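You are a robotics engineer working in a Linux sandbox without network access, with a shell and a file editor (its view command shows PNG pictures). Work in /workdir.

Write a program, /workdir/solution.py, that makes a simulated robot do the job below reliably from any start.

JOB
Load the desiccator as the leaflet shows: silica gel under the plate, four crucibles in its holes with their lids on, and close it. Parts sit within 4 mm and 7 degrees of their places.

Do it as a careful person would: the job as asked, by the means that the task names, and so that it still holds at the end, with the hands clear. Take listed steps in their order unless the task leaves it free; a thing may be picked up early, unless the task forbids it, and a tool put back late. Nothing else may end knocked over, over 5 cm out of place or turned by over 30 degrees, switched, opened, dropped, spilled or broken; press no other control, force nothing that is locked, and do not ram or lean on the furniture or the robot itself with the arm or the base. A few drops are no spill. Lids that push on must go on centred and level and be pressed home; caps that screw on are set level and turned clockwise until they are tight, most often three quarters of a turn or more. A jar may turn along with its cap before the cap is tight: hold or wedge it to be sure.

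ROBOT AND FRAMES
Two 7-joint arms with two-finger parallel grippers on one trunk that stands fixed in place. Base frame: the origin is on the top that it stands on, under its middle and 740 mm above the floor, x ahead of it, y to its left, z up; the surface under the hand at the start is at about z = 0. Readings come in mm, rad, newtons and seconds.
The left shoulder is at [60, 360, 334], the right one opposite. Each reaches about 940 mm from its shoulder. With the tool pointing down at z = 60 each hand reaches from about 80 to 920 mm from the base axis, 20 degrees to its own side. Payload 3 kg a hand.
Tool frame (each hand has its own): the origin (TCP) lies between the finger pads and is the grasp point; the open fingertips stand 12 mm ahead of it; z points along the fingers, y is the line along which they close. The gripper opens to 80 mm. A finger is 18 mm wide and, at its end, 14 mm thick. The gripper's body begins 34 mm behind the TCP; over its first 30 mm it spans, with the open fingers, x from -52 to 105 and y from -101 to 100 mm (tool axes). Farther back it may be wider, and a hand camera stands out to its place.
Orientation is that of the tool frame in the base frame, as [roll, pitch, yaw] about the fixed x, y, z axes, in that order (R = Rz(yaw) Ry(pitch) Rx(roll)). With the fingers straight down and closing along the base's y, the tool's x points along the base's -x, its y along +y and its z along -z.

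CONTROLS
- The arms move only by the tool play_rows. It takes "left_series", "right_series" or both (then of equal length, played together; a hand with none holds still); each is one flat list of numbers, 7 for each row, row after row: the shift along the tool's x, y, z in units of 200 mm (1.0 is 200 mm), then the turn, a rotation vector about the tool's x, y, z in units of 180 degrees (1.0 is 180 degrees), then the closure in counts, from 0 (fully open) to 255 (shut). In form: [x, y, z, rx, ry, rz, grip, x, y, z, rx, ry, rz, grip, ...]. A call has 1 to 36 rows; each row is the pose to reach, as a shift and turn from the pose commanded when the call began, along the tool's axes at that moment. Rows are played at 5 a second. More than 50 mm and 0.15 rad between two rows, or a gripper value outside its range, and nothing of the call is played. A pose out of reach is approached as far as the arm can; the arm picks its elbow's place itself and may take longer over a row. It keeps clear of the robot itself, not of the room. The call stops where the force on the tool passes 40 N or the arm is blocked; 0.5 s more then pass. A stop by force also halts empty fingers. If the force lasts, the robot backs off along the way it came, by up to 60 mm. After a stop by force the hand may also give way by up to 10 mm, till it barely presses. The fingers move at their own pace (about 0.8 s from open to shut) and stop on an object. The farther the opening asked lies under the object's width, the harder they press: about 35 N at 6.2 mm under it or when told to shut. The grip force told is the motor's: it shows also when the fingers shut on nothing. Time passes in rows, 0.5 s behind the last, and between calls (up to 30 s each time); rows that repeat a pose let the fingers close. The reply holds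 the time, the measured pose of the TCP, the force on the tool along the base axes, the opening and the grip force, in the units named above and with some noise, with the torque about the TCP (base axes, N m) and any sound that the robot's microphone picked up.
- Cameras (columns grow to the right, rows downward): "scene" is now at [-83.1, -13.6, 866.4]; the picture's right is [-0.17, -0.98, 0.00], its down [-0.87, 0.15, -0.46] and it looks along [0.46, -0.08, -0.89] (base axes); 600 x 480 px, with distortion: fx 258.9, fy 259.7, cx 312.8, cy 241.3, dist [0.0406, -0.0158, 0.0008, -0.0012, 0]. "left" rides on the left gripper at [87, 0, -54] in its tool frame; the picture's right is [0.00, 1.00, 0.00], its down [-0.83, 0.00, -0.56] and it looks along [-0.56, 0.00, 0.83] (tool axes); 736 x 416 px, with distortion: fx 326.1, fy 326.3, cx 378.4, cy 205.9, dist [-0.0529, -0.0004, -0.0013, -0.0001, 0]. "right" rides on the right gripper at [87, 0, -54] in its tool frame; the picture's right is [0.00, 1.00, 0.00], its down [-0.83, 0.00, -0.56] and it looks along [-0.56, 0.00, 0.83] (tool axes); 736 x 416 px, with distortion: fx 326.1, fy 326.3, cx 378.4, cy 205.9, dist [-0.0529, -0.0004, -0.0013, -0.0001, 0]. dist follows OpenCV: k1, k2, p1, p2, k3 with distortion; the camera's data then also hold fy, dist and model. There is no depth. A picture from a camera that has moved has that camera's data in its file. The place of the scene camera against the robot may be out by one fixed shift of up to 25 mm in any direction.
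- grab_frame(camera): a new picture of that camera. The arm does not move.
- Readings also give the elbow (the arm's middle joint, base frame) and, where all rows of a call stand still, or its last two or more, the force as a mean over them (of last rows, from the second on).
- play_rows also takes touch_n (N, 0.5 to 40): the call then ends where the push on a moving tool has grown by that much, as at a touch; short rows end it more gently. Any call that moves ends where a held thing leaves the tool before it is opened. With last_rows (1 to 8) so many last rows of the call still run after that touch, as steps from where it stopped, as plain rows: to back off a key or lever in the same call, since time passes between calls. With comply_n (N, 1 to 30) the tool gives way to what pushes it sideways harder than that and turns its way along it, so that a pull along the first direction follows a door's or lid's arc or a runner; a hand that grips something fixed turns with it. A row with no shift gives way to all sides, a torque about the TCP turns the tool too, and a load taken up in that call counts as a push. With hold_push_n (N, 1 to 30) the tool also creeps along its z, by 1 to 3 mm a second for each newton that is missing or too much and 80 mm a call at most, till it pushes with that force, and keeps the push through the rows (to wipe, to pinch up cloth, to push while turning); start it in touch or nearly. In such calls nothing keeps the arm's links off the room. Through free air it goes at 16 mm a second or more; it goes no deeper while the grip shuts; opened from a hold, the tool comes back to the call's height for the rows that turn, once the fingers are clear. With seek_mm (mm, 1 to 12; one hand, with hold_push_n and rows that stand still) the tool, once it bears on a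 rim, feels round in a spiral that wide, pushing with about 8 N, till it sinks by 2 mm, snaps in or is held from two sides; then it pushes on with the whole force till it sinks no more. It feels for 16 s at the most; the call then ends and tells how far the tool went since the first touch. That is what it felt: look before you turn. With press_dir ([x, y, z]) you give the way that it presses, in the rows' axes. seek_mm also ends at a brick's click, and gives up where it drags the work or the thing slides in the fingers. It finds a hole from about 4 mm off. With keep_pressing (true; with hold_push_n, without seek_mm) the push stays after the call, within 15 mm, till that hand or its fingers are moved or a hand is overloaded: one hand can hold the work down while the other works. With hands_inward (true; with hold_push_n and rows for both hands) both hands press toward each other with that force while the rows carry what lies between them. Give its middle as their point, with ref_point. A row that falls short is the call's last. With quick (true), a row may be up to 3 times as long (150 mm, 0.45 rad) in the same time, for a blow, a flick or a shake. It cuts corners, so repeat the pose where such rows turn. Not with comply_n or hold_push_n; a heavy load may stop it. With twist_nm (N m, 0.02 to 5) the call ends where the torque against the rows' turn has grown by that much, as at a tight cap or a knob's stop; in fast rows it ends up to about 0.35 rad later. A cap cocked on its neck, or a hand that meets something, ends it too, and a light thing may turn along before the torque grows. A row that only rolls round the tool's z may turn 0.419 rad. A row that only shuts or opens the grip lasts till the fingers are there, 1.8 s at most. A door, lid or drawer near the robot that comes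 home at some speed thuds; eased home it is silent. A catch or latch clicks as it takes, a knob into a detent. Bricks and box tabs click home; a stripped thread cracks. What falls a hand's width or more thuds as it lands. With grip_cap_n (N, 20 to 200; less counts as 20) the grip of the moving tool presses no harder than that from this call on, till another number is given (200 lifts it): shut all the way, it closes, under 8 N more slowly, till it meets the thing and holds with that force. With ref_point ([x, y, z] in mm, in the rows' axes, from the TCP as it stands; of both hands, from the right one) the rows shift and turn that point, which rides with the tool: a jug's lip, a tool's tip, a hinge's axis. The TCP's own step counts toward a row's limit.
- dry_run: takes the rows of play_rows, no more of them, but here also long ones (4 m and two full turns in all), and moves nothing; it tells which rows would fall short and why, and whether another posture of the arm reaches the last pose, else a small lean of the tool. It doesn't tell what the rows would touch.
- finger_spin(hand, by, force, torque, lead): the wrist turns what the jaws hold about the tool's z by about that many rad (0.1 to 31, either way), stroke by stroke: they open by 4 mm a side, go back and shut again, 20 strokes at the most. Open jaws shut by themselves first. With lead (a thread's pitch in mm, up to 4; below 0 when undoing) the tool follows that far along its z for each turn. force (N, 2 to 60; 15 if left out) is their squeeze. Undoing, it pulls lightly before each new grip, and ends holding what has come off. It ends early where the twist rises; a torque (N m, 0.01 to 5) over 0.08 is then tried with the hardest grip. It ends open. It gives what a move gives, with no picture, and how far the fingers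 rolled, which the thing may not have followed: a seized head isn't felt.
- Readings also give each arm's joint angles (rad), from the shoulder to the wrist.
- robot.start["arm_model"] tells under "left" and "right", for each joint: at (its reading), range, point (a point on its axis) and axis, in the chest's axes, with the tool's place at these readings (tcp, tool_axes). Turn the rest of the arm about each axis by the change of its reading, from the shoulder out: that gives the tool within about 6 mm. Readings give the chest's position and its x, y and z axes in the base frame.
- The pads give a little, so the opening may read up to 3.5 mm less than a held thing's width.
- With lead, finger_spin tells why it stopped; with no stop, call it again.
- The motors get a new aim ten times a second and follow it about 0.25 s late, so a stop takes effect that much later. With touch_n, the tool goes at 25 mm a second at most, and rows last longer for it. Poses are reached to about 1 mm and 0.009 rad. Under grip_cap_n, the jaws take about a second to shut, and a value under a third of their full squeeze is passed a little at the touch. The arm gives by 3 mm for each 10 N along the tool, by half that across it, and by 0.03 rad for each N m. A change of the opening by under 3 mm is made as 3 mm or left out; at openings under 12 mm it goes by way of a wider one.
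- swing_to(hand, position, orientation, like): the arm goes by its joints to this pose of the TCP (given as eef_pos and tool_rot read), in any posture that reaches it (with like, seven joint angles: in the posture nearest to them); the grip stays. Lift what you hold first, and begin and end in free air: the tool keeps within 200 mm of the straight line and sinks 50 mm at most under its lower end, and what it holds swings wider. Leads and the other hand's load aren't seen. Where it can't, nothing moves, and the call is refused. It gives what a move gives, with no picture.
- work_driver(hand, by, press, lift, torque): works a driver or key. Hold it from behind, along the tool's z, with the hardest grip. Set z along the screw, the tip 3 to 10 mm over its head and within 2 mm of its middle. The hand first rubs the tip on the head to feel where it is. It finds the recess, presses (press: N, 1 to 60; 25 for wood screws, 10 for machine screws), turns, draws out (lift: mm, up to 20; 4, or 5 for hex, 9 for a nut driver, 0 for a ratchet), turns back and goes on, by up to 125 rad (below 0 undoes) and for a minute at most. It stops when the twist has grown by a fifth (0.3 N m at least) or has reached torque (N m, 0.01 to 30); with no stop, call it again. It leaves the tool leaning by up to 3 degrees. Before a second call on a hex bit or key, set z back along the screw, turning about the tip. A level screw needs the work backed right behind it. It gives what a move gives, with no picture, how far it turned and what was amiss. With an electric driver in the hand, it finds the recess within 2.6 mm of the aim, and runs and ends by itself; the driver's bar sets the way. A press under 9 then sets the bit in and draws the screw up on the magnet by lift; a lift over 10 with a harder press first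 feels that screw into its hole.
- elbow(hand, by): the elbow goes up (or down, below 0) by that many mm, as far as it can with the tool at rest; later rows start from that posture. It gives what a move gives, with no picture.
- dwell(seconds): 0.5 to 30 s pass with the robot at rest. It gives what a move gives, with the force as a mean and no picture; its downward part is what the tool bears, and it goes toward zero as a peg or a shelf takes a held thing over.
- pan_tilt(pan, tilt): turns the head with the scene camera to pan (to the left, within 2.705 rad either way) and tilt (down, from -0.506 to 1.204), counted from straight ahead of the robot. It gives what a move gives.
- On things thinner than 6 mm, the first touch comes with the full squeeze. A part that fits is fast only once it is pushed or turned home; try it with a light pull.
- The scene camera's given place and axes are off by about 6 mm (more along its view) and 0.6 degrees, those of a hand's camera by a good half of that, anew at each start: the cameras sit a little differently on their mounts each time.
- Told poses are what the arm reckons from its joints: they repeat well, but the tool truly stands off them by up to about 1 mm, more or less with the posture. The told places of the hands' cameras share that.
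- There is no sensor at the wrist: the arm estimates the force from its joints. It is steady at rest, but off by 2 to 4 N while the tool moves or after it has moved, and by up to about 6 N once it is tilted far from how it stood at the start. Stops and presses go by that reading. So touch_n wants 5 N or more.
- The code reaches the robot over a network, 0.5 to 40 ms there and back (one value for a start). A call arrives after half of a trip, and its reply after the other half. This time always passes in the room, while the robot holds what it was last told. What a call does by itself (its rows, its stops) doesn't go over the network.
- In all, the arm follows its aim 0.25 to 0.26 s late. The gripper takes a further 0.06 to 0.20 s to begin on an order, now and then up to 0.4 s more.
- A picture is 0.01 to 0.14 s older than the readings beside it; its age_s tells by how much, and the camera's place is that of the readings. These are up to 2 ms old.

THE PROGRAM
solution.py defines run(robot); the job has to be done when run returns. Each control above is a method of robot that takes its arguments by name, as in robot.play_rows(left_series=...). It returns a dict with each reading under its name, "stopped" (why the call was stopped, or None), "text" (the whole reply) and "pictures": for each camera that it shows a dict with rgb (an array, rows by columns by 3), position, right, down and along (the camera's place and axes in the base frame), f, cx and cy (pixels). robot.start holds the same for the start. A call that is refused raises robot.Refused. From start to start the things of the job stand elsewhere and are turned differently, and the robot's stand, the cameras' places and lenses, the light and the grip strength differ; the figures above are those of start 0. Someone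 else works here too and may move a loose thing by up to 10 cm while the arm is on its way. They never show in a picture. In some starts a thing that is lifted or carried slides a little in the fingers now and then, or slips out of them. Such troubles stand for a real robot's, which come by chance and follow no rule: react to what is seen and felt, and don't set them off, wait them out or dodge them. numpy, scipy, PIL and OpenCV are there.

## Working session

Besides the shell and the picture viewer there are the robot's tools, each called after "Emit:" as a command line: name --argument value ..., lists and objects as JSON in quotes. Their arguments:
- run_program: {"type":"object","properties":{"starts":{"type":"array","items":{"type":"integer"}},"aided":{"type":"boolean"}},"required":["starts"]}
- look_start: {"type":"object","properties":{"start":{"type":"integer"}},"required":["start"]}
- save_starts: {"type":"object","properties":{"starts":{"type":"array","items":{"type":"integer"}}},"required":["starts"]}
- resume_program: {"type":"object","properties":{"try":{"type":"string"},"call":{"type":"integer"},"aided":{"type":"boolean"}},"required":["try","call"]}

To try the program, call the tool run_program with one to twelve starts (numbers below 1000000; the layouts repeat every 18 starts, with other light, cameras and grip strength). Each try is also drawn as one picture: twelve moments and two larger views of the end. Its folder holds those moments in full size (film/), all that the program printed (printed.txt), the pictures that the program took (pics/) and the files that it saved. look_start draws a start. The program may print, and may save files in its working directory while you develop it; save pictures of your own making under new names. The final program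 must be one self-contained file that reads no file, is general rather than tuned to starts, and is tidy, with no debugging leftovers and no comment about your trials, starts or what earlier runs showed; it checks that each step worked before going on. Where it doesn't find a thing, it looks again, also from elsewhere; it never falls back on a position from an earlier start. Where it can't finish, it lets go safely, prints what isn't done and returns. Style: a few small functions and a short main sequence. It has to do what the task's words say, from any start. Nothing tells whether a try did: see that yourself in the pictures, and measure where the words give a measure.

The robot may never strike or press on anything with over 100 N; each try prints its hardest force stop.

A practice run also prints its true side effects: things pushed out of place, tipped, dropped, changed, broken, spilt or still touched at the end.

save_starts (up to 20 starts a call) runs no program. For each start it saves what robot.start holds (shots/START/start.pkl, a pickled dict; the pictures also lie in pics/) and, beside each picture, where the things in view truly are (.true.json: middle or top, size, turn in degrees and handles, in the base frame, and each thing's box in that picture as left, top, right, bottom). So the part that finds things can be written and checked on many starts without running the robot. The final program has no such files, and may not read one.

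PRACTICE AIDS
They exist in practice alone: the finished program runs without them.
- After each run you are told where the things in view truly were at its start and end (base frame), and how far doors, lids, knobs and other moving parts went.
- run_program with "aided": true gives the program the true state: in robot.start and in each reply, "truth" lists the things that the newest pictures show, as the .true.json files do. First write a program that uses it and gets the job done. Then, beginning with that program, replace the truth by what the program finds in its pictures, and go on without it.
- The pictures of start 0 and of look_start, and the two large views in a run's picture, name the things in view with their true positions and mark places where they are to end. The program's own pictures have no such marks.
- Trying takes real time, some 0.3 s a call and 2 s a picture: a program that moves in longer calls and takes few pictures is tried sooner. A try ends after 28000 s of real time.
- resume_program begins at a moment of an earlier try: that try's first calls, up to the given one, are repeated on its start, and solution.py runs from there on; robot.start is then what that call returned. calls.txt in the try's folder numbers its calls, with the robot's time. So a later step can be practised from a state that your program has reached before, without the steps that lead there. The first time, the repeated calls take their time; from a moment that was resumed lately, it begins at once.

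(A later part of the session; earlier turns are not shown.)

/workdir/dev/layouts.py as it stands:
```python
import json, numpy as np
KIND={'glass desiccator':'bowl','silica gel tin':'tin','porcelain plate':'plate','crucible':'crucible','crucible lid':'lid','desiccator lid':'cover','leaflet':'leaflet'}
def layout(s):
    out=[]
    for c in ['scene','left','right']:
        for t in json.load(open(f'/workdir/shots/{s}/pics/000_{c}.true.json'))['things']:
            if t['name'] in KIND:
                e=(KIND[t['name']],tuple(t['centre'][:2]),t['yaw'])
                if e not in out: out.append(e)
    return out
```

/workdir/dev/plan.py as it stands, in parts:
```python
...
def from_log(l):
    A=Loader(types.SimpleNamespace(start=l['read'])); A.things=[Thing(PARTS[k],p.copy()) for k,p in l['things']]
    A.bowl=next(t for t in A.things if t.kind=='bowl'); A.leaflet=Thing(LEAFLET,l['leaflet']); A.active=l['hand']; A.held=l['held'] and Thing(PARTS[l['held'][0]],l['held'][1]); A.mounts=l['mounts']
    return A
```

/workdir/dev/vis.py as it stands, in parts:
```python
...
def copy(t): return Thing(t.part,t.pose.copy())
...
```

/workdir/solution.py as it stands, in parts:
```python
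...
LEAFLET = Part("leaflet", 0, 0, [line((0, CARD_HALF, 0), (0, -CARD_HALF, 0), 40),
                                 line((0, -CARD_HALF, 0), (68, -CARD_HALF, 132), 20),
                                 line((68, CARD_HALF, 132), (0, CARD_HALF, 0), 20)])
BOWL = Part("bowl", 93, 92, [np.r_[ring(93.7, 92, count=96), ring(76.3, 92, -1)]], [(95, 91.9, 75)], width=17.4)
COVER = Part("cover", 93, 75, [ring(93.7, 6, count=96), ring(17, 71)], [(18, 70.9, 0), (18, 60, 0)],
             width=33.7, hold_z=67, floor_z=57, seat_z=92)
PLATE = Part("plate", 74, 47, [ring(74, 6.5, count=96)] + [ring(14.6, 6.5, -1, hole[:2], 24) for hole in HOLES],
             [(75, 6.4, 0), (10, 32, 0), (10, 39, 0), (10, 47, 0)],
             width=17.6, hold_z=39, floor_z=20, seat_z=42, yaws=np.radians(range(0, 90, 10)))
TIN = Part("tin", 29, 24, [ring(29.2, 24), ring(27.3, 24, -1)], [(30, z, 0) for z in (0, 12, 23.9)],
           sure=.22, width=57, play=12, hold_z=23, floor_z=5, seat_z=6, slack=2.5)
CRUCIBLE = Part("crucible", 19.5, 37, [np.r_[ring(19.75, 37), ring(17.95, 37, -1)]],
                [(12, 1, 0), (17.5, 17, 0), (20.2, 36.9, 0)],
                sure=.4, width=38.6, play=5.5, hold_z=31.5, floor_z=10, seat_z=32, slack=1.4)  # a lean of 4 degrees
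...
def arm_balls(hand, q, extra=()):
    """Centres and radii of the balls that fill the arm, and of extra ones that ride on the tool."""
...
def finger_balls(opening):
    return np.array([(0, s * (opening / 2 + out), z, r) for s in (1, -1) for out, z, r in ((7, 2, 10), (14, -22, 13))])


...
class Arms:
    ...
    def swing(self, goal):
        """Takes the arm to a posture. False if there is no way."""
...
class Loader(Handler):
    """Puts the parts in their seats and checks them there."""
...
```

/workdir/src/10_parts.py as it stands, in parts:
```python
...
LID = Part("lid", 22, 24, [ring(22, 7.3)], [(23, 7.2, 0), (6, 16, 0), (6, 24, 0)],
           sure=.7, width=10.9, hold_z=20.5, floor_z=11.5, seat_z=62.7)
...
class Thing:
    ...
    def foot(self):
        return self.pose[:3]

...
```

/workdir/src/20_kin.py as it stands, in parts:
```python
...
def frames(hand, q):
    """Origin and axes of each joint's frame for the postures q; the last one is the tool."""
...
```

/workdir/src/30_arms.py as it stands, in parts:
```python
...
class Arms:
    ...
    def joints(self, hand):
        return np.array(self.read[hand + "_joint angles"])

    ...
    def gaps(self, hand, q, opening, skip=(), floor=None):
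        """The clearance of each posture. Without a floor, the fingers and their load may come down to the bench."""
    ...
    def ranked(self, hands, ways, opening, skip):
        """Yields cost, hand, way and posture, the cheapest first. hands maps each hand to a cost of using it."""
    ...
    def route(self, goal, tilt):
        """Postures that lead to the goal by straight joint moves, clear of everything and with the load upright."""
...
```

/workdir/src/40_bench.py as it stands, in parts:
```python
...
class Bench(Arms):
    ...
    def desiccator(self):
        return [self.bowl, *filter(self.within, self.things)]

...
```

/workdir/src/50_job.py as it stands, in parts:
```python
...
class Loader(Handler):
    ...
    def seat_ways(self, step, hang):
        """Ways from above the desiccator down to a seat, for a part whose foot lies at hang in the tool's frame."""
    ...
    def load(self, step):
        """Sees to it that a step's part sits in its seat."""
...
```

```bash
cd /workdir && cat src/25_vision.py src/40_bench.py
```

```text
# ---------------------------------------------------------------- seeing

TOP_SCALE, TOP_HALF = 240., 380  # a picture redrawn as seen straight down: its focal length and half its width, in px
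FAINT, STRONG = .03, .1  # the contrast of an edge between white parts, and of one against the bench

# How far each number of a pose may be off.
LEVEL = (20, 20, 0, 0, 0, .3)  # a part that stands on something level
SHIFTED = (1, 1, 0, 0, 0, .05)  # one in its seat
LOOSE = (3, 3, 3, .1, .1, .05)  # one that may sit askew
PINCHED = (.8, .6, 3, .05, .05, .05)  # one between the fingers
MOUNT = (3, 3, 4, .006, .006, .006)  # a camera on its hand
SWAY = (.6, .6, .6, .001, .001, .001)  # a hand as the arm reckons it


def card_gaps(points, leaflet):
    """Distance of each point from the leaflet and from the shelf and wall behind it."""
    back, along, up = np.moveaxis((points - leaflet.foot) @ leaflet.axes, -1, 0)
    face = (up * CARD_TOP[0] - back * CARD_TOP[1]) / np.hypot(*CARD_TOP)
    tent = np.maximum.reduce([face, abs(along) - CARD_HALF, back - CARD_DEPTH, up - CARD_TOP[1]])
    return np.minimum.reduce([tent, np.maximum(CARD_DEPTH + 30 - back, up - 220), CARD_DEPTH + 130 - back])


def is_new(thing, others):
    return all(apart(thing.foot, other.foot) > max(thing.part.radius, other.part.radius)
               or abs(thing.foot[2] - other.foot[2]) > 4 for other in others)


def sample(image, pixels):
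    return map_coordinates(image, [pixels[..., 1], pixels[..., 0]], order=1, mode="nearest")


def slopes(image):
    return [cv2.Scharr(image, cv2.CV_32F, *order, scale=1 / 32) for order in ((1, 0), (0, 1))]


class View:
    """A picture of a hand camera. mount is the shift and turn by which the camera sits off its told place."""

    def __init__(self, picture, mount, balls):
        self.picture, self.mount, self.balls = picture, mount, balls
        self.told = Rotation.from_matrix(np.array([picture[k] for k in ("right", "down", "along")]).T).as_matrix()
        self.light = cv2.GaussianBlur((np.float32(picture["rgb"][..., 1:].max(2)) / 255) ** 2.2, (0, 0), .8)
        self.slopes, self.sway = slopes(self.light), np.zeros(6)

    @property
    def position(self):
        return self.picture["position"] + self.told @ (self.mount + self.sway)[:3]

    def project(self, points):
        """The pixels of points in the base frame; those behind or far beside the camera fall outside the picture."""
        p, axes = self.picture, self.told @ cv2.Rodrigues((self.mount + self.sway)[3:])[0]
        x, y, z = np.moveaxis((points - self.position) @ axes, -1, 0)
        z = np.maximum(z, np.hypot(x, y) / 2)
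        x, y, (k1, k2, p1, p2, k3) = x / z, y / z, p["dist"]
        r = x * x + y * y
        gain = 1 + r * (k1 + r * (k2 + r * k3)) + 2 * (p1 * y + p2 * x)
        return np.stack([p["f"] * (x * gain + p2 * r) + p["cx"], p["fy"] * (y * gain + p1 * r) + p["cy"]], -1)

    def shows(self, points, things):
        """Which points lie in the picture, with neither the robot nor one of the things before them."""
        eye, pixels = self.position, self.project(points)
        rays, balls = points - eye, self.balls[:, :3] - eye
        shown = ((pixels > 3) & (pixels < np.array(self.light.shape[::-1]) - 4)).all(1)
        shown &= -rays[:, 2] > .45 * np.hypot(*rays[:, :2].T)
        share = (balls @ rays.T / (rays ** 2).sum(1)).clip(0, 1)
        shown &= (np.linalg.norm(share[..., None] * rays - balls[:, None], axis=-1) > self.balls[:, 3:]).all(0)
        for thing in things:
            if thing.part is LEAFLET:
                shown &= card_gaps(eye + np.linspace(.2, 1, 30)[:, None, None] * rays, thing).min(0) > -2
            for outer, z, inner in thing.part.discs:
                centre = thing.foot + z * thing.axes[:, 2] - eye
                share = centre @ thing.axes[:, 2] / (rays @ thing.axes[:, 2])
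                off = np.linalg.norm(share[:, None] * rays - centre, axis=1)
                shown &= (off > outer) | (off < inner) | (share < 0) | (share > 1)
        return shown

    def edges(self, thing):
        """The part's edges, or else its outline as seen from here."""
        if thing.part.edges:
            return np.vstack(thing.part.edges)
        pixels = np.float32(self.project(thing.foot + thing.part.hull @ thing.axes.T))
        loop = cv2.convexHull(pixels, clockwise=True, returnPoints=False).ravel()
        corners = thing.part.hull[np.r_[loop, loop[0]]]
        run = np.r_[0, np.linalg.norm(np.diff(corners, axis=0), axis=1).cumsum()]
        points = np.column_stack([np.interp(np.linspace(0, run[-1], 49), run, column) for column in corners.T])
        return np.c_[(points[1:] + points[:-1]) / 2, np.diff(points, axis=0)]

    def snap(self, thing, reach, things):
        """Searches across the thing's edges. Gives the edge points that show, and for each
        the pixel at which it was found, the direction across it, its slope and how much of the reach it took."""
        edges, axes = self.edges(thing), thing.axes
        points = thing.foot + edges[:, :3] @ axes.T
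        shown = self.shows(points, {*things, thing})
        edges, points = edges[shown], points[shown]
        pixels = self.project(points)
        along = self.project(points + .1 * edges[:, 3:] @ axes.T) - pixels
        along /= np.linalg.norm(along, axis=1, keepdims=True)
        across = along[:, ::-1] * [1, -1]
        span = max(2., reach * self.picture["f"] / np.linalg.norm(thing.foot - self.position))
        steps = np.arange(-np.ceil(span) - 1, np.ceil(span) + 1.5, .5)
        slope = np.stack([sample(s, pixels + steps[:, None, None] * across) for s in self.slopes], -1)
        rise = (slope * across).sum(-1)
        level = sample(self.light, pixels + steps[:, None, None] * across)
        clean = (rise - abs((slope * along).sum(-1))) / (level + .004) ** .75
        before, here, after = rise[:-4], rise[2:-2], rise[4:]
        peak = (here >= rise[1:-3]) & (here >= rise[3:-1]) & (here > np.maximum(before, after))
        strength = np.where(peak, clean[2:-2], 0).clip(0)
        offset = steps[2:-2, None] + np.where(peak, (after - before) / (4 * here - 2 * before - 2 * after + 1e-9), 0)
        best = (np.tanh(strength / (3 * FAINT)) * np.exp(-(offset / span) ** 2)).argmax(0), np.arange(len(edges))
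        return edges[:, :3], pixels + offset[best][:, None] * across, across, strength[best], offset[best] / span

    def top(self):
        """The picture as a camera looking straight down would take it: x to the right, y downward."""
        x, y = np.meshgrid(*2 * [np.arange(-TOP_HALF, TOP_HALF) / TOP_SCALE])
        pixels = np.float32(self.project(self.position + np.dstack([x, y, -np.ones_like(x)])))
        image = 4 * (self.light + .004) ** .25
        return cv2.remap(image, pixels, None, cv2.INTER_LINEAR, borderMode=cv2.BORDER_REPLICATE)

    def from_top(self, pixels, z):
        """The feet of things whose points at that height lie at these pixels of the top picture."""
        xy = self.position[:2] + (pixels - TOP_HALF) * (self.position[2] - z) / TOP_SCALE
        return np.c_[xy, np.zeros(len(xy))]

    def guesses(self, part, things, z=0.):
        """Such parts as this picture may show standing at that height, the likeliest first."""
        edges = ring(19, (part.hold_z + part.height) / 2) if part.fallen else part.edges[0] + [0, 0, z, 0, 0, 0]
        cells = np.rint(edges[:, :2] * TOP_SCALE / (self.position[2] - edges[0, 2])).astype(int)
        half, votes = abs(cells).max(), 0
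        slope = slopes(cv2.GaussianBlur(self.top(), (0, 0), half / 2 if part.fallen else .7))  # fallen, it is a blob
        for rise, weights in zip(slope, (-edges[:, 4], edges[:, 3])):
            kernel = np.zeros((2 * half + 1, 2 * half + 1), np.float32)
            np.add.at(kernel, (cells[:, 1] + half, cells[:, 0] + half), weights / len(edges))
            votes = votes + cv2.filter2D(rise / np.sqrt(slope[0] ** 2 + slope[1] ** 2 + 4 * FAINT ** 2), -1, kernel)
        rows, columns = np.nonzero((votes == maximum_filter(votes, half)) & (votes > .2))
        feet = self.from_top(np.c_[columns, rows], edges[0, 2])[np.argsort(-votes[rows, columns])]
        room = np.min([post_gaps(feet, FEET)] + [card_gaps(feet, t) for t in things if t.part is LEAFLET], 0)
        feet = feet[self.shows(feet + edges[0, 2] * UP, things) & (room > .6 * part.radius)] + z * UP
        feet = [foot for foot in feet if is_new(standing(part, foot), things)]
        return [standing(part, foot, yaw) for foot in feet[:12] for yaw in part.yaws]

    def leaflet_guesses(self):
        """Leaflets that would have a bottom corner at an end of one of the long straight edges in this picture."""
        guesses = []
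        for ends in cv2.createLineSegmentDetector().detect(np.uint8(self.top() * 60))[0].reshape(-1, 2, 2):
            a, b = self.from_top(ends, 0)
            length = np.linalg.norm(b - a)
            if length > 80 and self.shows(np.array([a, b]) * .9 + np.array([b, a]) * .1, []).all():
                way = (b - a) / length
                guesses += [standing(LEAFLET, foot, np.arctan2(way[0], -way[1]) + flip)
                            for foot in (a + CARD_HALF * way, b - CARD_HALF * way) for flip in (0, np.pi)]
        return guesses

    def shows_gel(self, thing, things):
        """Whether the middle of the thing's open end shows, and is blue."""
        part = thing.part
        axis = thing.axes @ turn("y", part.fallen)[:, 2]
        point = thing.foot + (part.hold_z * UP + TIN.height / 2 * axis if part.fallen else part.height * axis)
        red, green, blue = cv2.getRectSubPix(np.uint8(self.picture["rgb"]), (5, 5), self.project(point)).mean((0, 1))
        faces_camera = (self.position - point) @ axis > 0
        return blue > 1.3 * max(red, green) and faces_camera and self.shows(point[None], things)[0]


def fit(views, thing, spread, scene, reaches=(5, 2.5, 1.2), cameras=(), heading=0.):
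    """Moves a thing so that its edges lie on those in the views. Its spread is counted at the height of its rim,
    along and across the heading. cameras adds further poses with their spreads."""
    unknowns = [(thing.pose, spread), *cameras]
    values, spreads = (np.concatenate(column) for column in zip(*unknowns))
    freedom = np.diag(spreads)[:, spreads > 0].astype(float)
    freedom[:6] = np.kron(np.eye(2), turn("z", heading)) @ freedom[:6]
    freedom[:3] += np.cross(views[0].edges(thing)[0, 2] * UP, freedom[3:6], axis=0)
    steps = np.zeros(freedom.shape[1])

    def misses(steps, marks):
        changed = (values + freedom @ steps).reshape(-1, 6)
        for (pose, _), value in zip(unknowns, changed):
            pose[:] = value
        axes = thing.axes
        return np.concatenate([steps] + [
            np.arcsinh(2 * ((view.project(thing.foot + local @ axes.T) - found) * across).sum(1))
            * np.tanh(strength / (2 * FAINT)) / 2 for view, local, found, across, strength, _ in marks if len(local)])

    for reach in reaches:
        marks = [(view, *view.snap(thing, reach, scene)) for view in views]
        steps = least_squares(misses, steps, args=(marks,), x_scale="jac", max_nfev=8).x
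        misses(steps, [])


def match(views, thing, scene, reach=1.):
    """The share of the thing's visible edges that lie where they should, and how many outlines of it are visible."""
    strength, offset = np.concatenate([view.snap(thing, reach, scene)[3:] for view in views], axis=1)
    hits = np.tanh(strength / (STRONG if thing.foot[2] < 20 else FAINT)) * np.exp(-(offset / .8) ** 4)
    return hits.sum() / max(len(hits), 12), len(hits) / len(views[0].edges(thing))


def confirm(guess, own_view, views, scene):
    """Fits a guess to the view that it came from, then to all. Gives how well they bear it out, or 0."""
    part = guess.part
    for seen_in, reaches in (([own_view], (9, 5, 2) if part.fallen else (5, 2)), (views, (5, 2))):
        if match(seen_in, guess, scene, reaches[0] + 1)[0] < part.sure - .15:
            return 0
        fit(seen_in, guess, LEVEL, scene, reaches)
    share, outlines = match(views, guess, scene, 1 if len(views) == 1 else 3)
    blue = np.mean([view.shows_gel(guess, scene) for view in views])
    enough = share > part.sure and outlines > (.75 if part.fallen else .4) * min(len(views), 2)
    return share + blue if enough and (part.fallen or (blue > 0) == (part is TIN)) else 0


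def find(views, parts, scene, z=0.):
    """All such parts that stand at that height and are not yet in the scene, the surest first."""
    scores, found = {}, []
    for part, view in product(parts, views):
        done = [thing for thing, score in scores.items() if score > .9 and thing.part is part]
        scores.update({guess: confirm(guess, view, views, scene)
                       for guess in view.guesses(part, scene, z) if is_new(guess, done)})
    for thing in sorted(scores, key=scores.get, reverse=True):
        if scores[thing] and is_new(thing, scene + found):
            found.append(thing)
    return found


def find_large(views, part, scene):
    """The leaflet or the desiccator, or None. These are large enough to be found before the cameras are calibrated."""
    def evidence(views, thing):
        share, outlines = match(views, thing, scene, 12 if len(views) == 1 else 25)
        return (share - .6) * outlines

    fitted = []
    for view in views:
        guesses = view.leaflet_guesses() if part is LEAFLET else view.guesses(part, scene)
        for guess in sorted(guesses, key=lambda guess: -evidence([view], guess))[:8]:
            fit([view], guess, LEVEL, scene, (12, 5, 2))
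            fitted.append(guess)
    best = max(fitted, key=lambda guess: evidence(views, guess), default=None)
    return best if best and evidence(views, best) > .17 else None


# ---------------------------------------------------------------- knowing where the things are

ABOVE = 235.  # the height from which a hand looks into the desiccator
LOOKOUTS = [[(400, 300, 0), (420, 420, -90), (520, 300, 180)],  # x, y, heading of the left hand; the right mirrors it
            [(380, 150, 90), (350, 400, 135), (380, 60, 180), (560, 150, 0)],
            [(560, 400, 60), (300, 480, 180), (500, 80, -90)]]


class Bench(Arms):
    """Keeps the map up to date from the pictures of the hands' cameras."""

    def __init__(self, robot):
        super().__init__(robot)
        self.mounts = {hand: np.zeros(6) for hand in HANDS}
        self.bowl = self.home = None  # home is where the desiccator stood at first
        self.placed = {}  # the thing of each step that is done

    def scene(self, but=None):
        """All that may hide something."""
        things = self.things + [self.leaflet, self.held and self.held.moved(*self.pose())]
        return [thing for thing in things if thing and thing is not but]

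    def within(self, thing):
        return thing.foot[2] > 3 and apart(thing.foot, self.bowl.foot) < 80

    def desiccator(self):
        return [self.bowl, *filter(self.within, self.things)]

    def loose(self, kind):
        return [thing for thing in self.things if thing.kind == kind and thing not in self.placed.values()]

    def view(self):
        balls = [MAST, [(x, y, z, r) for x, y, r, top in FEET for z in np.arange(top - r / 2, 0, -50)]]
        for hand in HANDS:
            fingers = finger_balls(self.read[hand + "_grip_width"]) + [0, 0, 0, 2]
            arm = np.column_stack(arm_balls(hand, self.joints(hand), [fingers]))
            balls.append(np.r_[arm[:MIDDLE], arm[-len(fingers):]] if hand == self.active else arm)
        picture = self.robot.grab_frame(camera=self.active)["pictures"][self.active]
        return View(picture, self.mounts[self.active], np.vstack(balls))

    def look_from(self, lookouts):
        views = []
        for hand in sorted(HANDS, key=lambda hand: hand != self.active):
            side = -MIRROR[hand][1]
            for x, y, heading in lookouts:
                ways = [Way(pointing(np.radians(side * heading + off)), np.array([[x, side * y, 400.]]), abs(off) / 5)
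                        for off in (0, 15, -15, 30, -30)]
                with suppress(Stuck):
                    self.reach({hand: 0}, ways, self.read[hand + "_grip_width"])
                    views.append(self.view())
        return views

    def hover(self, hands):
        """Brings an empty hand over the middle of the desiccator."""
        self.reach(hands, [Way(pointing(yaw), self.bowl.foot[None] + ABOVE * UP) for yaw in YAWS], 80)

    def calibrate(self, views):
        """Finds how the cameras sit on the hands, from the desiccator's flange as seen while each wrist rolls."""
        views = list(views)
        for hand in sorted(HANDS, key=lambda hand: hand != self.active):
            self.hover({hand: 0})
            posture = self.joints(hand)
            for roll in (-2.8, -.8, 1.2):
                self.swing(np.r_[posture[:6], roll])
                views.append(self.view())
                self.locate(views[-1], self.bowl)
        views = [view for view in views if match([view], self.bowl, self.scene(), 20)[0] > .5]
        cameras = [(mount, MOUNT) for mount in self.mounts.values()] + [(view.sway, SWAY) for view in views]
        fit(views, self.bowl, LEVEL, self.scene(), (12, 5, 2, 1), cameras)

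    def survey(self):
        """Maps the bench afresh, and looks from further places as long as something is missing."""
        views, bowl_seen = [], False
        for lookouts in LOOKOUTS:
            views += self.look_from(lookouts)
            self.leaflet = self.leaflet or find_large(views, LEAFLET, [])
            if self.bowl:
                bowl_seen = bowl_seen or any(self.locate(view, self.bowl) for view in views)
            elif bowl := find_large(views, BOWL, self.scene()):
                self.bowl, self.things, self.home, bowl_seen = bowl, [bowl], bowl.foot.copy(), True
                self.calibrate(views)
            if bowl_seen and self.leaflet:
                fit(views, self.leaflet, LEVEL, [], (12, 5, 2))
                self.things = self.desiccator()
                for parts in [[COVER], [PLATE], [TIN], [CRUCIBLE], [LID]] + FALLEN:
                    if (count := self.missing(parts[0].kind)) > 0:
                        self.things += find(views, parts, self.scene())[:count]
                if len(self.things) > len(STEPS):
                    return
        if not (bowl_seen and self.leaflet):
            raise Stuck("the desiccator or its leaflet is nowhere to be seen")

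    def missing(self, kind):
        return sum(part.kind == kind for part in STEPS) - sum(thing.kind == kind for thing in self.things)

    def locate(self, view, thing, spread=LEVEL):
        """Moves a thing to where the view shows it, at its place on the map or nearby. False if it does not show."""
        scene, guess = self.scene(but=thing), Thing(thing.part, thing.pose.copy())
        fit([view], guess, spread, scene, (9, 4, 1.2) if thing.part is PLATE else (5, 2.5, 1.2))
        share, outlines = match([view], guess, scene)
        if share < .45 or outlines < .12:
            found = find([view], [thing.part], scene, thing.foot[2])
            guess = next((t for t in found if apart(t.foot, thing.foot) < (150 if thing.foot[2] < 3 else 30)), None)
            if not guess:
                return False
            if thing.part is PLATE:  # its holes keep their numbers
                guess.pose[5] -= np.round((guess.pose[5] - thing.pose[5]) / (np.pi / 2)) * np.pi / 2
            fit([view], guess, spread, scene)
        for content in self.desiccator()[1:] if thing is self.bowl else []:
            content.foot[:] += guess.foot - thing.foot
        thing.pose[:] = guess.pose
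        return True

    def feel_held(self, view):
        """Measures how the held thing lies in the fingers."""
        position, axes = self.pose()
        thing = self.held.moved(position, axes)
        fit([view], thing, PINCHED, [], heading=np.arctan2(-axes[0, 1], axes[1, 1]))
        if match([view], thing, [])[0] > .4:
            self.held = thing.moved(-position @ axes, axes.T)
```

```bash
cd /workdir && cat dev/trace.py dev/build.sh dev/sum.sh dev/plan.py dev/edit.py; ls runs/030_start231; tail -30 runs/030_start231/out.txt; tail -12 runs/030_start231/calls.txt
```

```text
# ======== development tracing
import time as _time, pickle as _pickle, traceback as _tb
_KIND={'glass desiccator':'bowl','silica gel tin':'tin','porcelain plate':'plate','crucible':'crucible','crucible lid':'lid','desiccator lid':'cover'}
_run = run
def _name(t): return t.kind + ('/%.0f' % np.degrees(t.part.fallen) if t.part.fallen else '')
def run(robot):
    np.set_printoptions(precision=1, suppress=True, linewidth=200)
    out = open('out.txt', 'w'); LOG = []; stack = []; state = {}; spent = {}; t0 = _time.time()
    def P(*a): print(*a, file=out, flush=True)
    grab = robot.grab_frame
    class Robot:
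        def __getattr__(self, k):
            f = getattr(robot, k)
            if k not in ('play_rows', 'swing_to', 'dry_run'): return f
            def g(**a):
                t = _time.time()
                try: return f(**a)
                finally: spent[k] = spent.get(k, 0) + _time.time() - t; state['n'] = state.get('n', 0) + 1
            return g
        def grab_frame(self, camera):
            t = _time.time(); r = grab(camera=camera); spent['pic'] = spent.get('pic', 0) + _time.time() - t; state['n'] = state.get('n', 0) + 1; A = state['A']
            state['truth'] = r.get('truth', [])
            LOG.append(dict(tag='/'.join(stack), hand=camera, pic={k: v for k, v in r['pictures'][camera].items() if k != 'rgb'}, truth=state['truth'],
                read={k: v for k, v in A.read.items() if k not in ('pictures', 'truth', 'arm_model')}, mounts={h: m.copy() for h, m in A.mounts.items()},
                things=[(_name(t), t.pose.copy()) for t in A.things], leaflet=A.leaflet and A.leaflet.pose.copy(), held=A.held and (_name(A.held), A.held.pose.copy())))
            return r
    def true(thing):
        c = [t for t in state.get('truth', []) if _KIND.get(t['name']) == thing.kind]
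        mid = thing.foot + thing.axes[:, 2] * thing.part.height / 2
        return min(c, key=lambda t: np.linalg.norm(t['centre'] - mid)) if c else None
    def err(thing):
        t = true(thing); return t and (thing.foot + thing.axes[:, 2] * thing.part.height / 2 - t['centre'], t['tilt'])
    def wrap(name, after=None):
        f = getattr(Loader, name)
        def g(A, *a, **k):
            state['A'] = A; stack.append(name + ''.join(':' + x.kind for x in a if isinstance(x, Thing)))
            try: r = f(A, *a, **k)
            except (Lost, Stuck, robot.Refused) as e:
                if not getattr(e, 'told', 0): e.told = 1; P('!!', type(e).__name__, str(e)[:150], '/'.join(stack), A.active and A.pose()[0], 't%.0f' % A.read['clock'], 'pic', len(LOG) - 1, 'call', state.get('n'))
                raise
            finally: stack.pop()
            if after: after(A, r, *a, **k)
            return r
        setattr(Loader, name, g)
    def called(A, r, control, **k):
        if r['stopped'] and 'as was asked' not in r['stopped']: P('!! STOP', control, r['stopped'][:90], '/'.join(stack), A.pose()[0], 't%.0f' % r['clock'])
    def surveyed(A, r, *a):
        P('survey t%.0f' % A.read['clock'], len(A.things), 'pic', len(LOG) - 1, 'call', state['n'], ' '.join('%s(%d,%d)%s' % (t.kind[:2], *t.foot[:2], ' FALLEN%.0f yaw %.0f' % tuple(np.degrees([t.part.fallen, t.pose[5]])) if t.part.fallen else '') for t in A.things if t.part.fallen), [(t['name'], t['centre'], t['tilt'], t['yaw']) for t in {t['name'] + str(t['centre']): t for l in LOG[-6:] for t in l['truth'] if t['tilt'] > 10 and t['name'] in _KIND}.values()])
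    def sat(A, r, thing, step):
        t, h = true(thing), true(A.seat(step)[1]); seat = A.seat(step)[0]
        tr = t and h and (np.array(t['centre']) - h['centre'] - (seat - A.seat(step)[1].foot))[:2]
        bad = t and h and (np.linalg.norm(tr) > 3.6 or t['tilt'] > 6)
        if state.get('sat') != id(thing) and id(thing) in state.setdefault('seen', set()) and r and not bad: return
        state.setdefault('seen', set()).add(id(thing)); state['sat'] = id(thing); state.setdefault('keep', []).append(thing)
        P('!! BAD' if bad and r else '  ' if r else '!! no', 'sits', step, thing.kind, thing.foot - seat, 'tilt %.0f' % np.degrees(thing.tilt), 'true', tr, t and t['tilt'], 'pic', len(LOG) - 1)
    def lowered(A, r, foot, axes, *a):
        P('  ' if r else '!! miss', 'lower', A.held.kind, 'dz %.1f' % (A.pose()[0][2] + A.hang(A.pose()[1])[2] - foot[2]), 'touch' if A.read['stopped'] else '', 'held', A.held.foot, np.degrees(A.held.axes[:2, 2]), state.get('helderr'))
    def felt(A, r, view):
        e = err(A.held.moved(*A.pose())); b = err(A.bowl)
        state['helderr'] = e and b and ((e[0] - b[0]) @ A.pose()[1], e[1])
    def closed(A, r, thing, way):
        if not r: P('!! close_in', thing.kind, thing.foot, A.read['stopped'] and 'touch', 'pic', len(LOG) - 1)
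    def picked(A, r, thing, *a, **k):
        P('pick', _name(thing), thing.foot, A.active[0], 'lean %.0f' % np.degrees(-np.arcsin(A.held.axes[0, 2])), 'w%.1f' % A.opening, 't%.0f' % A.read['clock'])
    hooks = dict(call=called, survey=surveyed, sits=sat, lower=lowered, feel_held=felt, close_in=closed, pick=picked,
                 calibrate=lambda A, r, v: P('mounts', *[np.r_[m[:3], np.degrees(m[3:])] for m in A.mounts.values()]),
                 slide_bowl=lambda A, r, g: P('!! slid', g, A.bowl.foot, err(A.bowl)), make_room=lambda A, r, t: P('!! made room', t.kind, t.foot), centre=lambda A, r, t: P('!! centred', t.foot - A.bowl.foot))
    for name in ('call survey sits lower feel_held close_in pick calibrate centre put_in set_aside fetch reach load get_ready look_in slide_bowl make_room').split():
        if hasattr(Loader, name): wrap(name, hooks.get(name))
    try: _run(Robot())
    except Exception: P('CRASH', _tb.format_exc()); raise
    finally:
        _pickle.dump(LOG, open('log.pkl', 'wb')); A = state['A']
        P('END placed', len(A.placed), 't%.0f' % A.read['clock'], 'real %.0f cpu %.0f' % (_time.time() - t0, _time.process_time()), {k: round(v) for k, v in spent.items()}, 'pics', len(LOG))
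cd /workdir; if [ "$1" = final ]; then cat src/*.py > solution.py; else cat src/*.py dev/trace.py > solution.py; fi; python -c "import solution" && wc -l src/*.py | tail -1
for d in $(ls -d /workdir/runs/$1_* | sort -V); do echo "== $(basename $d)"; grep -E '^(!!|END|CRASH|survey|Trace|  File|[A-Za-z]*Error)' $d/out.txt | cut -c1-${2:-170}; done
import sys,pickle,time,types,glob; sys.path[:0]=['/workdir/dev']
exec(''.join(open(f).read() for f in sorted(glob.glob('/workdir/src/*.py'))))
from layouts import layout

PARTS={p.kind:p for p in (LEAFLET,BOWL,COVER,PLATE,TIN,CRUCIBLE,LID)}; PARTS.update({'%s/%.0f'%(p.kind,np.degrees(p.fallen)):p for p in sum(FALLEN,[])})
def upright(k,foot,yaw=0.): return standing(PARTS[k],foot,yaw)
np.set_printoptions(precision=1,suppress=True,linewidth=170)
def make(s):
    st=pickle.load(open(f'/workdir/shots/{s}/start.pkl','rb'))
    A=Loader(types.SimpleNamespace(start=st))
    for k,p,y in layout(s):
        if k=='leaflet':
            a=np.radians(y+90); A.leaflet=upright(k,np.r_[np.array(p)-96.5*np.array([np.cos(a),np.sin(a)]),0],a)
        else:
            A.things.append(upright(k,[*p,0]))
            if k=='bowl': A.bowl=A.things[-1]
    for h in HANDS: A.read[h+'_joint angles']=REST
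    return A
if __name__=='__main__':
  for s in map(int,sys.argv[1:]):
    A=make(s); out=[]
    for kind in ('tin','plate','crucible','lid','cover'):
        for t in [t for t in A.things if t.kind==kind]:
            r=next(A.ranked(BOTH,grasp_ways(t),t.part.width+22,[t]),None)
            out.append('%s(%d,%d):'%(kind[:2],*t.foot[:2])+('BLOCKED' if not r else '%.0f%s'%(r[0],r[1][0])))
        A.things=[t for t in A.things if t.kind!=kind]
    print(s,'bowl',A.bowl.foot[:2],len(out),' '.join(out),flush=True)
def from_log(l):
    A=Loader(types.SimpleNamespace(start=l['read'])); A.things=[Thing(PARTS[k],p.copy()) for k,p in l['things']]
    A.bowl=next(t for t in A.things if t.kind=='bowl'); A.leaflet=Thing(LEAFLET,l['leaflet']); A.active=l['hand']; A.held=l['held'] and Thing(PARTS[l['held'][0]],l['held'][1]); A.mounts=l['mounts']
    return A
def edit(p, pairs):
    p='/workdir/src/'+p; s=open(p).read()
    for a,b in pairs:
        assert s.count(a)==1,(p,a,s.count(a))
        s=s.replace(a,b)
    open(p,'w').write(s)
calls.txt
film
film.png
log.pkl
out.txt
pics
printed.txt
solution.py
   lower crucible dz 2.0  held [-0.5  0.1 34.2] [ 0.5 -0.5] (array([ 0. , -0.2, -0.6]), 1)
   lower crucible dz 0.1  held [-0.8 -0.1 34.7] [ 0.5 -0.1] (array([ 0.4, -0. ,  0.2]), 0)
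!! centred [ 0.6 -1.3  6. ]
   sits 0 tin [ 0.6 -1.3  0. ] tilt 0 true [ 1. -2.] 0 pic 25
pick plate [378.5  54.4   0. ] l lean 0 w17.6 t204
   lower plate dz 0.5  held [-0.1  0.7 42.8] [-0.1 -0.2] (array([ 0.3,  0.9, -0.5]), 0)
   sits 1 plate [ 0.3 -0.1  0. ] tilt 0 true [0. 0.] 0 pic 29
pick crucible [520.2 159.5   0. ] l lean -0 w37.8 t243
   lower crucible dz 0.2  held [-0.7 -0.3 33.8] [0.7 0.1] (array([0.1, 0. , 0.2]), 0)
   sits 2 crucible [-0.1  0.   0. ] tilt 0 true [-0.1 -0.7] 1 pic 33
pick crucible [341.4 280.    0. ] r lean -0 w38.1 t278
   lower crucible dz 2.2 touch held [-1.1 -1.4 33.8] [-0.6 -0. ] (array([ 3. , -0.6, -1.5]), 0)
   sits 3 crucible [0.4 0.6 0. ] tilt 0 true [-0.2 -0.3] 3 pic 37
pick crucible [254.6 134.7   0. ] r lean 0 w38.4 t307
   lower crucible dz -0.2  held [-0.1 -1.  35. ] [-0.  -0.1] (array([-0.2, -0.2, -0.3]), 1)
   sits 4 crucible [-0.1 -0.5  0. ] tilt 0 true [0.  0.5] 0 pic 41
pick crucible [131.6 121.1   0. ] l lean -30 w38.1 t336
   lower crucible dz 0.3  held [-16.5   0.2  29.6] [29.3  0.6] (array([1. , 2.7, 0.2]), 1)
pick crucible [400.6   1.6   0. ] l lean -0 w38.1 t359
   lower crucible dz 0.6  held [-0.6  0.2 34.1] [0.3 0.2] (array([ 0.8,  1. , -0.6]), 0)
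   sits 5 crucible [0.4 0.4 0. ] tilt 0 true [0.4 0.1] 2 pic 48
pick lid [ 124.8 -147.5    0. ] l lean -0 w10.9 t389
   lower lid dz -0.1  held [-1.1 -0.1 24.2] [1.8 0.2] (array([0.2, 0.1, 0.1]), 0)
   sits 6 lid [-0.4  0.7  0. ] tilt 0 true [0. 0.] 0 pic 55
pick lid [ 305.6 -547.9    0. ] r lean -0 w10.9 t426
!! Refused it found no way there; nothing moved load/put_in/reach/call [424.9 -54.1 219.3] t429 pic 57 call 305
!! Refused it found no way there; nothing moved load/put_in/reach/call [424.9 -54.1 219.3] t429 pic 57 call 306
!! Stuck no arm gets there load/put_in/reach [424.9 -54.1 219.3] t429 pic 57 call 306
   lower lid dz 0.2  held [ 1.5  1.1 25.9] [ 2.  -0.4] (array([0.1, 1. , 2.5]), 0)
END placed 7 t448 real 493 cpu 28 {'play_rows': 199, 'swing_to': 186, 'dry_run': 6, 'pic': 51} pics 59
305 432.1 s swing_to
306 434.3 s swing_to
307 434.3 s dry_run
308 434.3 s grab_frame
309 435.6 s play_rows
310 437.3 s play_rows
311 438.6 s play_rows
312 439.8 s play_rows
313 441.9 s play_rows
314 444.1 s swing_to
315 446.3 s swing_to
316 448.5 s swing_to
```

```bash
cd /workdir && sed -n 292,308p runs/030_start231/calls.txt; cat > /tmp/t1.py <<'E'
import sys,pickle; sys.path.insert(0,'/workdir/dev')
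from plan import *
L=pickle.load(open('/workdir/runs/030_start231/log.pkl','rb'))
np.set_printoptions(precision=2,suppress=True,linewidth=170)
for i in (55,56,57,58):
    l=L[i]; print(i,l['tag'],l['hand'],l['read']['right_eef_pos'],l['read']['right_joint angles'],l['read']['left_joint angles'],l['held'])
A=from_log(L[57]); print([(t.kind,t.foot) for t in A.things], A.leaflet.pose)
E
python /tmp/t1.py
```

```text
292 411.6 s swing_to
293 413.5 s swing_to
294 415.5 s swing_to
295 417.9 s swing_to
296 417.9 s dry_run
297 419.2 s play_rows
298 419.2 s grab_frame
299 420.7 s play_rows
300 420.8 s grab_frame
301 422.5 s play_rows
302 424.7 s play_rows
303 426.4 s play_rows
304 429.4 s swing_to
305 432.1 s swing_to
306 434.3 s swing_to
307 434.3 s dry_run
308 434.3 s grab_frame
55 load/sits:lid/look_in left [584.2, -351.4, 513.0] [0.747, -0.284, -0.757, 1.901, 0.22, 1.304, -0.019] [1.129, 0.124, 0.019, 2.178, 0.002, 0.838, -2.745] None
56 load/fetch/pick:lid/close_in:lid right [303.7, -547.6, 143.7] [1.367, 1.098, -1.719, 2.897, 1.312, 1.147, -2.037] [0.752, -0.283, -0.764, 1.895, 0.222, 1.309, -0.016] None
57 load/fetch/pick:lid/close_in:lid right [305.2, -548.4, 52.1] [1.127, 1.045, -1.309, 2.822, 1.63, 0.997, -2.157] [0.752, -0.283, -0.764, 1.895, 0.222, 1.309, -0.016] None
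58 set_aside right [399.3, 0.2, 124.4] [0.67, 0.213, 0.14, 2.421, -0.061, 0.51, -3.327] [0.752, -0.283, -0.764, 1.895, 0.222, 1.309, -0.016] ('lid', array([ 0.18,  0.51, 24.4 ,  2.76,  1.48, -2.68]))
[('bowl', array([ 285.2 , -141.16,    0.  ])), ('cover', array([ 392.26, -375.46,    0.  ])), ('lid', array([ 216.75, -335.66,    0.  ])), ('lid', array([ 168.11, -427.9 ,    0.  ])), ('lid', array([ 305.72, -548.24,    0.  ])), ('tin', array([ 285.77, -142.44,    6.  ])), ('plate', array([ 286.57, -139.06,   42.  ])), ('crucible', array([ 319. , -172.7,   32. ])), ('crucible', array([ 320.07, -105.77,   32.  ])), ('crucible', array([ 253.18, -106.08,   32.  ])), ('crucible', array([ 253.37, -171.97,   32.  ])), ('lid', array([ 318.6 , -171.95,   62.7 ]))] [ 551.24 -149.97    0.      0.      0.      0.07]
```

```bash
cd /workdir && cat > /tmp/t1.py <<'E'
import sys,pickle; sys.path.insert(0,'/workdir/dev')
from plan import *
L=pickle.load(open('/workdir/runs/030_start231/log.pkl','rb'))
np.set_printoptions(precision=2,suppress=True,linewidth=170)
A=from_log(L[57])
lid=[t for t in A.things if t.kind=='lid' and t.foot[1]<-500][0]
A.things.remove(lid); A.held=Thing(LID,L[58]['held'][1]); A.read['right_grip_width']=10.9
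A.read['right_joint angles']=L[56]['read']['right_joint angles']
T=[t for t in A.things if t.foot[2]>3]
for i,t in enumerate(T): A.placed[i]=t
ways=A.seat_ways(7,A.held.foot)
for c,h,w,q in A.ranked({'right':0},ways,26,A.desiccator()):
    print(c,q,w.points[0])
    p=A.route(q,.2); 
    start=A.joints('right')
    for node in p:
        for qq in np.linspace(start,node,int(abs(node-start).max()/1.3)+2)[1:]:
            print('   ',qq,frames('right',qq)[-1][0], A.gaps('right',qq[None],11,floor=0))
        start=node
E
python /tmp/t1.py
```

```text
2.0965243536739155 [ 1.94 -1.41 -1.17  2.81 -1.14  1.54 -2.3 ] [ 285.2  -141.16  235.  ]Traceback (most recent call last):
  File "/tmp/t1.py", line 16, in <module>
    for node in p:
                ^
TypeError: 'NoneType' object is not iterable
```

```bash
cd /workdir && python - <<'E'
s=open('/tmp/t1.py').read()
s=s.replace("    p=A.route(q,.2); \n","    p=None\n    for tilt in (.2,.6,1.2):\n        p=A.route(q,tilt)\n        if p: break\n    print('tilt',tilt)\n").replace("in p:","in p or []:")
open('/tmp/t1.py','w').write(s)
E
python /tmp/t1.py; python - <<'E'
import pickle
st=pickle.load(open('/workdir/shots/0/start.pkl','rb'))
print(st['arm_model']['right'])
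E
grep -h Refused runs/0[23]*/out.txt | cut -c1-200
```

```text
2.0965243536739155 [ 1.94 -1.41 -1.17  2.81 -1.14  1.54 -2.3 ] [ 285.2  -141.16  235.  ]
tilt 0.6
    [ 2.64  0.66 -1.79  2.41  0.76  1.05 -2.62] [345.55   5.95 248.93] [87.35]
    [ 2.54 -0.18 -1.65  2.47 -0.21  1.11 -2.62] [300.23 -65.84 170.69] [43.61]
    [ 2.44 -1.02 -1.5   2.53 -1.18  1.16 -2.62] [304.77 -10.62 174.44] [56.49]
    [ 1.94 -1.41 -1.17  2.81 -1.14  1.54 -2.3 ] [ 285.2  -141.16  235.  ] [45.32]
2.596064096490277 [ 1.72 -1.03 -1.02  2.85 -0.9   1.2   0.66] [ 285.2  -141.16  235.  ]
tilt 0.2
    [ 2.33  0.42 -1.5   2.39  0.59  0.82 -1.74] [390.66  -1.02 200.44] [102.7]
    [ 2.46 -0.47 -1.63  2.38 -0.64  0.84 -0.86] [390.66  -1.02 200.44] [102.7]
    [ 2.09 -0.75 -1.32  2.61 -0.77  1.02 -0.1 ] [320.62 -70.91 201.34] [73.1]
    [ 1.72 -1.03 -1.02  2.85 -0.9   1.2   0.66] [ 285.2  -141.16  235.  ] [61.59]
{'at': [0.27018, 0.22829, 0.07959, 1.7113, -0.01937, 1.20183, 0.35465], 'range': [[-2.86234, 2.86234], [-1.72788, 1.72788], [-2.86234, 2.86234], [0.10472, 3.03687], [-2.86234, 2.86234], [-0.57596, 3.12414], [-3.64774, 2.07694]], 'point': [[60.0, -360.0, 0.0], [60.0, -360.0, 0.0], [128.9, -340.9, 307.8], [204.4, -313.2, 289.2], [568.7, -180.0, 228.1], [568.7, -180.0, 228.1], [651.4, -149.4, 121.1]], 'axis': [[0.0, 0.0, 1.0], [-0.2669, 0.9637, 0.0], [0.218, 0.0604, 0.9741], [-0.3407, 0.94, 0.018], [0.875, 0.324, -0.3597], [-0.3473, 0.9378, -0.0001], [0.0009, 0.0002, -1.0]], 'slides': [False, False, False, False, False, False, False], 'tcp': [651.4, -149.4, 21.1], 'tool_axes': [[-1.0, 0.0, -0.0009], [-0.0001, 1.0, 0.0002], [0.0009, 0.0002, -1.0]]}
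!! Refused it found no way there; nothing moved survey/reach/call [ 257.  -566.   134.2] t206 pic 37 call 172
!! Refused it found no way there; nothing moved survey/reach/call [ 257.  -566.   134.2] t206 pic 37 call 173
!! Refused it found no way there; nothing moved survey/reach/call [ 257.  -566.   134.2] t206 pic 37 call 174
!! Refused it found no way there; nothing moved load/put_in/reach/call [140.2  62.5 146.2] t89 pic 13 call 61
!! Refused it found no way there; nothing moved load/put_in/reach/call [140.2  62.5 146.2] t89 pic 13 call 62
!! Refused it found no way there; nothing moved load/put_in/reach/call [ 460.3 -556.9  273.2] t346 pic 51 call 257
!! Refused it found no way there; nothing moved load/put_in/reach/call [141.3  63.6 146.6] t87 pic 13 call 61
!! Refused it found no way there; nothing moved load/put_in/reach/call [ 419.9 -577.2  153.1] t335 pic 47 call 242
!! Refused it found no way there; nothing moved load/fetch/pick:lid/reach/call [584.1 351.4 513.1] t356 pic 49 call 256
!! Refused it found no way there; nothing moved load/fetch/pick:lid/reach/call [584.1 351.1 513.3] t444 pic 62 call 326
!! Refused it found no way there; nothing moved load/put_in/reach/call [ 485.1 -533.   200.8] t320 pic 47 call 230
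!! Refused it found no way there; nothing moved load/put_in/reach/call [142.1  62.7 146. ] t86 pic 13 call 61
!! Refused it found no way there; nothing moved load/put_in/reach/call [142.1  62.7 146. ] t86 pic 13 call 62
!! Refused it found no way there; nothing moved load/put_in/reach/call [424.9 -54.1 219.3] t429 pic 57 call 305
!! Refused it found no way there; nothing moved load/put_in/reach/call [424.9 -54.1 219.3] t429 pic 57 call 306
```

```bash
cd /workdir && cat > dev/probe_swing.py <<'E'


import pickle as _p
def run(robot):
    np.set_printoptions(precision=2,suppress=True,linewidth=200)
    L=_p.load(open('/workdir/runs/030_start231/log.pkl','rb')) if False else _p.loads(LOGBYTES)
    PARTS={p.kind:p for p in (LEAFLET,BOWL,COVER,PLATE,TIN,CRUCIBLE,LID)}
    A=Loader(robot); l=L
    A.things=[Thing(PARTS[k],p.copy()) for k,p in l['things']]
    A.bowl=A.things[0]; A.leaflet=Thing(LEAFLET,l['leaflet']); A.active='right'; A.mounts=l['mounts']; A.grip['right']=255
    A.things.remove([t for t in A.things if t.kind=='lid' and t.foot[1]<-500][0]); A.held=Thing(LID,l['held'])
    for i,t in enumerate([t for t in A.things if t.foot[2]>3]): A.placed[i]=t
    data=[]
    call=A.call
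    def traced(control,**k):
        if control!='swing_to': return call(control,**k)
        q0=A.joints('right'); q=np.array(k['like']); path=np.linspace(q0,q,30); tcp=frames('right',path)[-1][0]
        c,r=arm_balls('right',path,[finger_balls(11)])
        info=('dip %.0f'%(min(tcp[0,2],tcp[-1,2])-tcp[:,2].min()), 'dev %.0f'%np.linalg.norm(tcp-np.linspace(tcp[0],tcp[-1],30),axis=1).max(), 'gap %.0f'%A.gaps('right',path,11,floor=0).min())
        try: rep=call(control,**k)
        except robot.Refused as e:
            print('REFUSED',q0,q,tcp[0],tcp[-1],*info); data.append((q0,q,None)); raise
        print('ok',q,*info,'err %.2f'%abs(A.joints('right')-q).max()); data.append((q0,q,A.joints('right')))
        return rep
    A.call=traced
    q0=A.joints('right'); print(q0)
    goals=[q for c,h,w,q in A.ranked({'right':0},A.seat_ways(7,A.held.foot),26,A.desiccator())]
    for n in range(6):
        print(n,A.swing(goals[n%2]),A.swing(q0))
    _p.dump(data,open('data.pkl','wb'))
E
python - <<'E'
import pickle,glob
L=pickle.load(open('/workdir/runs/030_start231/log.pkl','rb'))
l={k:L[57][k] for k in ('things','leaflet','mounts')}; l['held']=L[58]['held'][1]
src=''.join(open(f).read() for f in sorted(glob.glob('/workdir/src/*.py')))
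open('/workdir/solution.py','w').write(src+'\nLOGBYTES=%r\n'%pickle.dumps(l)+open('/workdir/dev/probe_swing.py').read())
E
```

```text
(no output)
```

Emit:
resume_program --try "runs/030_start231" --call 304

```text
start 231: the program ran to its end; ended at 434 s after 12 calls; force stops 0; side effects: dry cover1 is still touched; picture: runs/031_start231/film.png
truly, at the start (base frame, mm): glass desiccator middle [285.0, -141.0, 46.0], turned 91.0 degrees; silica gel tin middle [101.0, -50.0, 12.0], turned -52.0 degrees; porcelain plate middle [379.0, 54.0, 24.0], turned 93.0 degrees; crucible middle [251.0, 135.0, 19.0], turned -114.0 degrees; crucible lid middle [125.0, -148.0, 12.0], turned -136.0 degrees; crucible middle [600.0, 167.0, 19.0], turned 48.0 degrees; crucible lid middle [303.0, -547.0, 12.0], turned 118.0 degrees; crucible middle [338.0, 281.0, 19.0], turned -19.0 degrees; crucible lid middle [216.0, -335.0, 12.0], turned 97.0 degrees; crucible middle [132.0, 120.0, 19.0], turned 36.0 degrees; desiccator lid middle [391.0, -375.0, 38.0], turned 75.0 degrees; leaflet middle [644.0, -144.0, 133.0], turned -87.0 degrees
truly, at the end (base frame, mm): glass desiccator middle [285.0, -141.0, 46.0], turned 91.0 degrees; porcelain plate middle [286.0, -140.0, 66.0], turned 0.0 degrees; crucible middle [253.0, -106.0, 51.0], turned -146.0 degrees; crucible lid middle [319.0, -173.0, 75.0], turned 31.0 degrees; crucible middle [319.0, -173.0, 51.0], turned -129.0 degrees; crucible lid middle [425.0, -56.0, 206.0], turned -158.0 degrees; crucible middle [320.0, -107.0, 51.0], turned -140.0 degrees; crucible lid middle [216.0, -335.0, 12.0], turned 97.0 degrees; crucible middle [253.0, -173.0, 51.0], turned -102.0 degrees; desiccator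 lid middle [391.0, -375.0, 38.0], turned 75.0 degrees; leaflet middle [644.0, -144.0, 133.0], turned -87.0 degrees
[ 2.52  0.18 -1.82  2.44  0.25  0.76 -1.48]
REFUSED [ 2.52  0.18 -1.82  2.44  0.25  0.76 -1.48] [ 2.18 -0.25 -1.1   2.45 -0.3   0.83 -1.74] [424.91 -54.6  218.9 ] [280.66  50.16 240.94] dip 25 dev 35 gap 82
ok [ 2.52  0.18 -1.82  2.44  0.25  0.76 -1.48] dip 0 dev 0 gap 111 err 0.03
0 False True
REFUSED [ 2.49  0.2  -1.79  2.44  0.28  0.77 -1.5 ] [ 1.69 -0.25 -0.97  2.4  -0.26  0.9  -0.27] [425.69 -54.9  219.52] [420.7  -54.26 268.69] dip 21 dev 43 gap 87
ok [ 2.52  0.18 -1.82  2.44  0.25  0.76 -1.48] dip 0 dev 0 gap 111 err 0.03
1 False True
REFUSED [ 2.5   0.2  -1.79  2.44  0.28  0.77 -1.5 ] [ 2.4  -0.34 -1.68  2.39 -0.38  0.94 -1.91] [424.9  -54.03 219.31] [401.02 -58.99 188.16] dip 0 dev 10 gap 72
ok [ 2.52  0.18 -1.82  2.44  0.25  0.76 -1.48] dip 0 dev 0 gap 111 err 0.03
2 False True
REFUSED [ 2.5   0.2  -1.79  2.44  0.28  0.77 -1.5 ] [ 1.97 -0.35 -1.49  2.34 -0.46  0.88 -0.42] [424.9  -54.03 219.31] [ 503.85 -139.36  239.73] dip 11 dev 22 gap 84
ok [ 2.52  0.18 -1.82  2.44  0.25  0.76 -1.48] dip 0 dev 0 gap 111 err 0.03
3 False True
REFUSED [ 2.5   0.2  -1.79  2.44  0.28  0.77 -1.5 ] [ 2.42 -0.38 -1.43  2.06 -0.42  1.17 -1.89] [424.9  -54.03 219.31] [408.51  51.33 344.26] dip 0 dev 37 gap 111
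ok [ 2.52  0.18 -1.82  2.44  0.25  0.76 -1.48] dip 0 dev 0 gap 111 err 0.03
4 False True
REFUSED [ 2.5   0.2  -1.79  2.44  0.28  0.77 -1.5 ] [ 2.24 -0.22 -1.54  2.19 -0.17  1.1  -0.67] [424.9  -54.03 219.31] [449.56 -46.21 276.22] dip 0 dev 19 gap 111
ok [ 2.52  0.18 -1.82  2.44  0.25  0.76 -1.48] dip 0 dev 0 gap 111 err 0.03
5 False True
```

```bash
cd /workdir && python - <<'E'
s=open('/workdir/dev/probe_swing.py').read()
a=s.index("    for n in range(6)"); b=s.index("    _p.dump")
s=s[:a]+'''    def go(q):
        position, axes = frames('right', q)[-1]
        try: A.call("swing_to", hand='right', position=position.tolist(), like=q.tolist(), orientation=Rotation.from_matrix(axes).as_euler("xyz").tolist()); return True
        except robot.Refused: return False
    T=np.array([ 2.4 ,-0.34,-1.68,2.39,-0.38,0.94,-1.91])
    for f in (.1,.2,.3,.4,.5,.6,.8,1): go(q0+(T-q0)*f)
    go(q0)
    for j,d in ((1,-.4),(4,-.6),(0,-.5),(2,.5),(6,-.5)):
        q=q0.copy(); q[j]+=d
        if A.gaps('right',np.linspace(q0,q,10),11,floor=90).min()>10: go(q) and go(q0)
        else: print('skip',j)
'''+s[b:]
open('/workdir/dev/probe_swing.py','w').write(s)
E
cat > dev/mkprobe.py <<'E'
import pickle,glob
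L=pickle.load(open('/workdir/runs/030_start231/log.pkl','rb'))
l={k:L[57][k] for k in ('things','leaflet','mounts')}; l['held']=L[58]['held'][1]
src=''.join(open(f).read() for f in sorted(glob.glob('/workdir/src/*.py')))
open('/workdir/solution.py','w').write(src+'\nLOGBYTES=%r\n'%pickle.dumps(l)+open('/workdir/dev/probe_swing.py').read())
E
python dev/mkprobe.py
```

```text
(no output)
```

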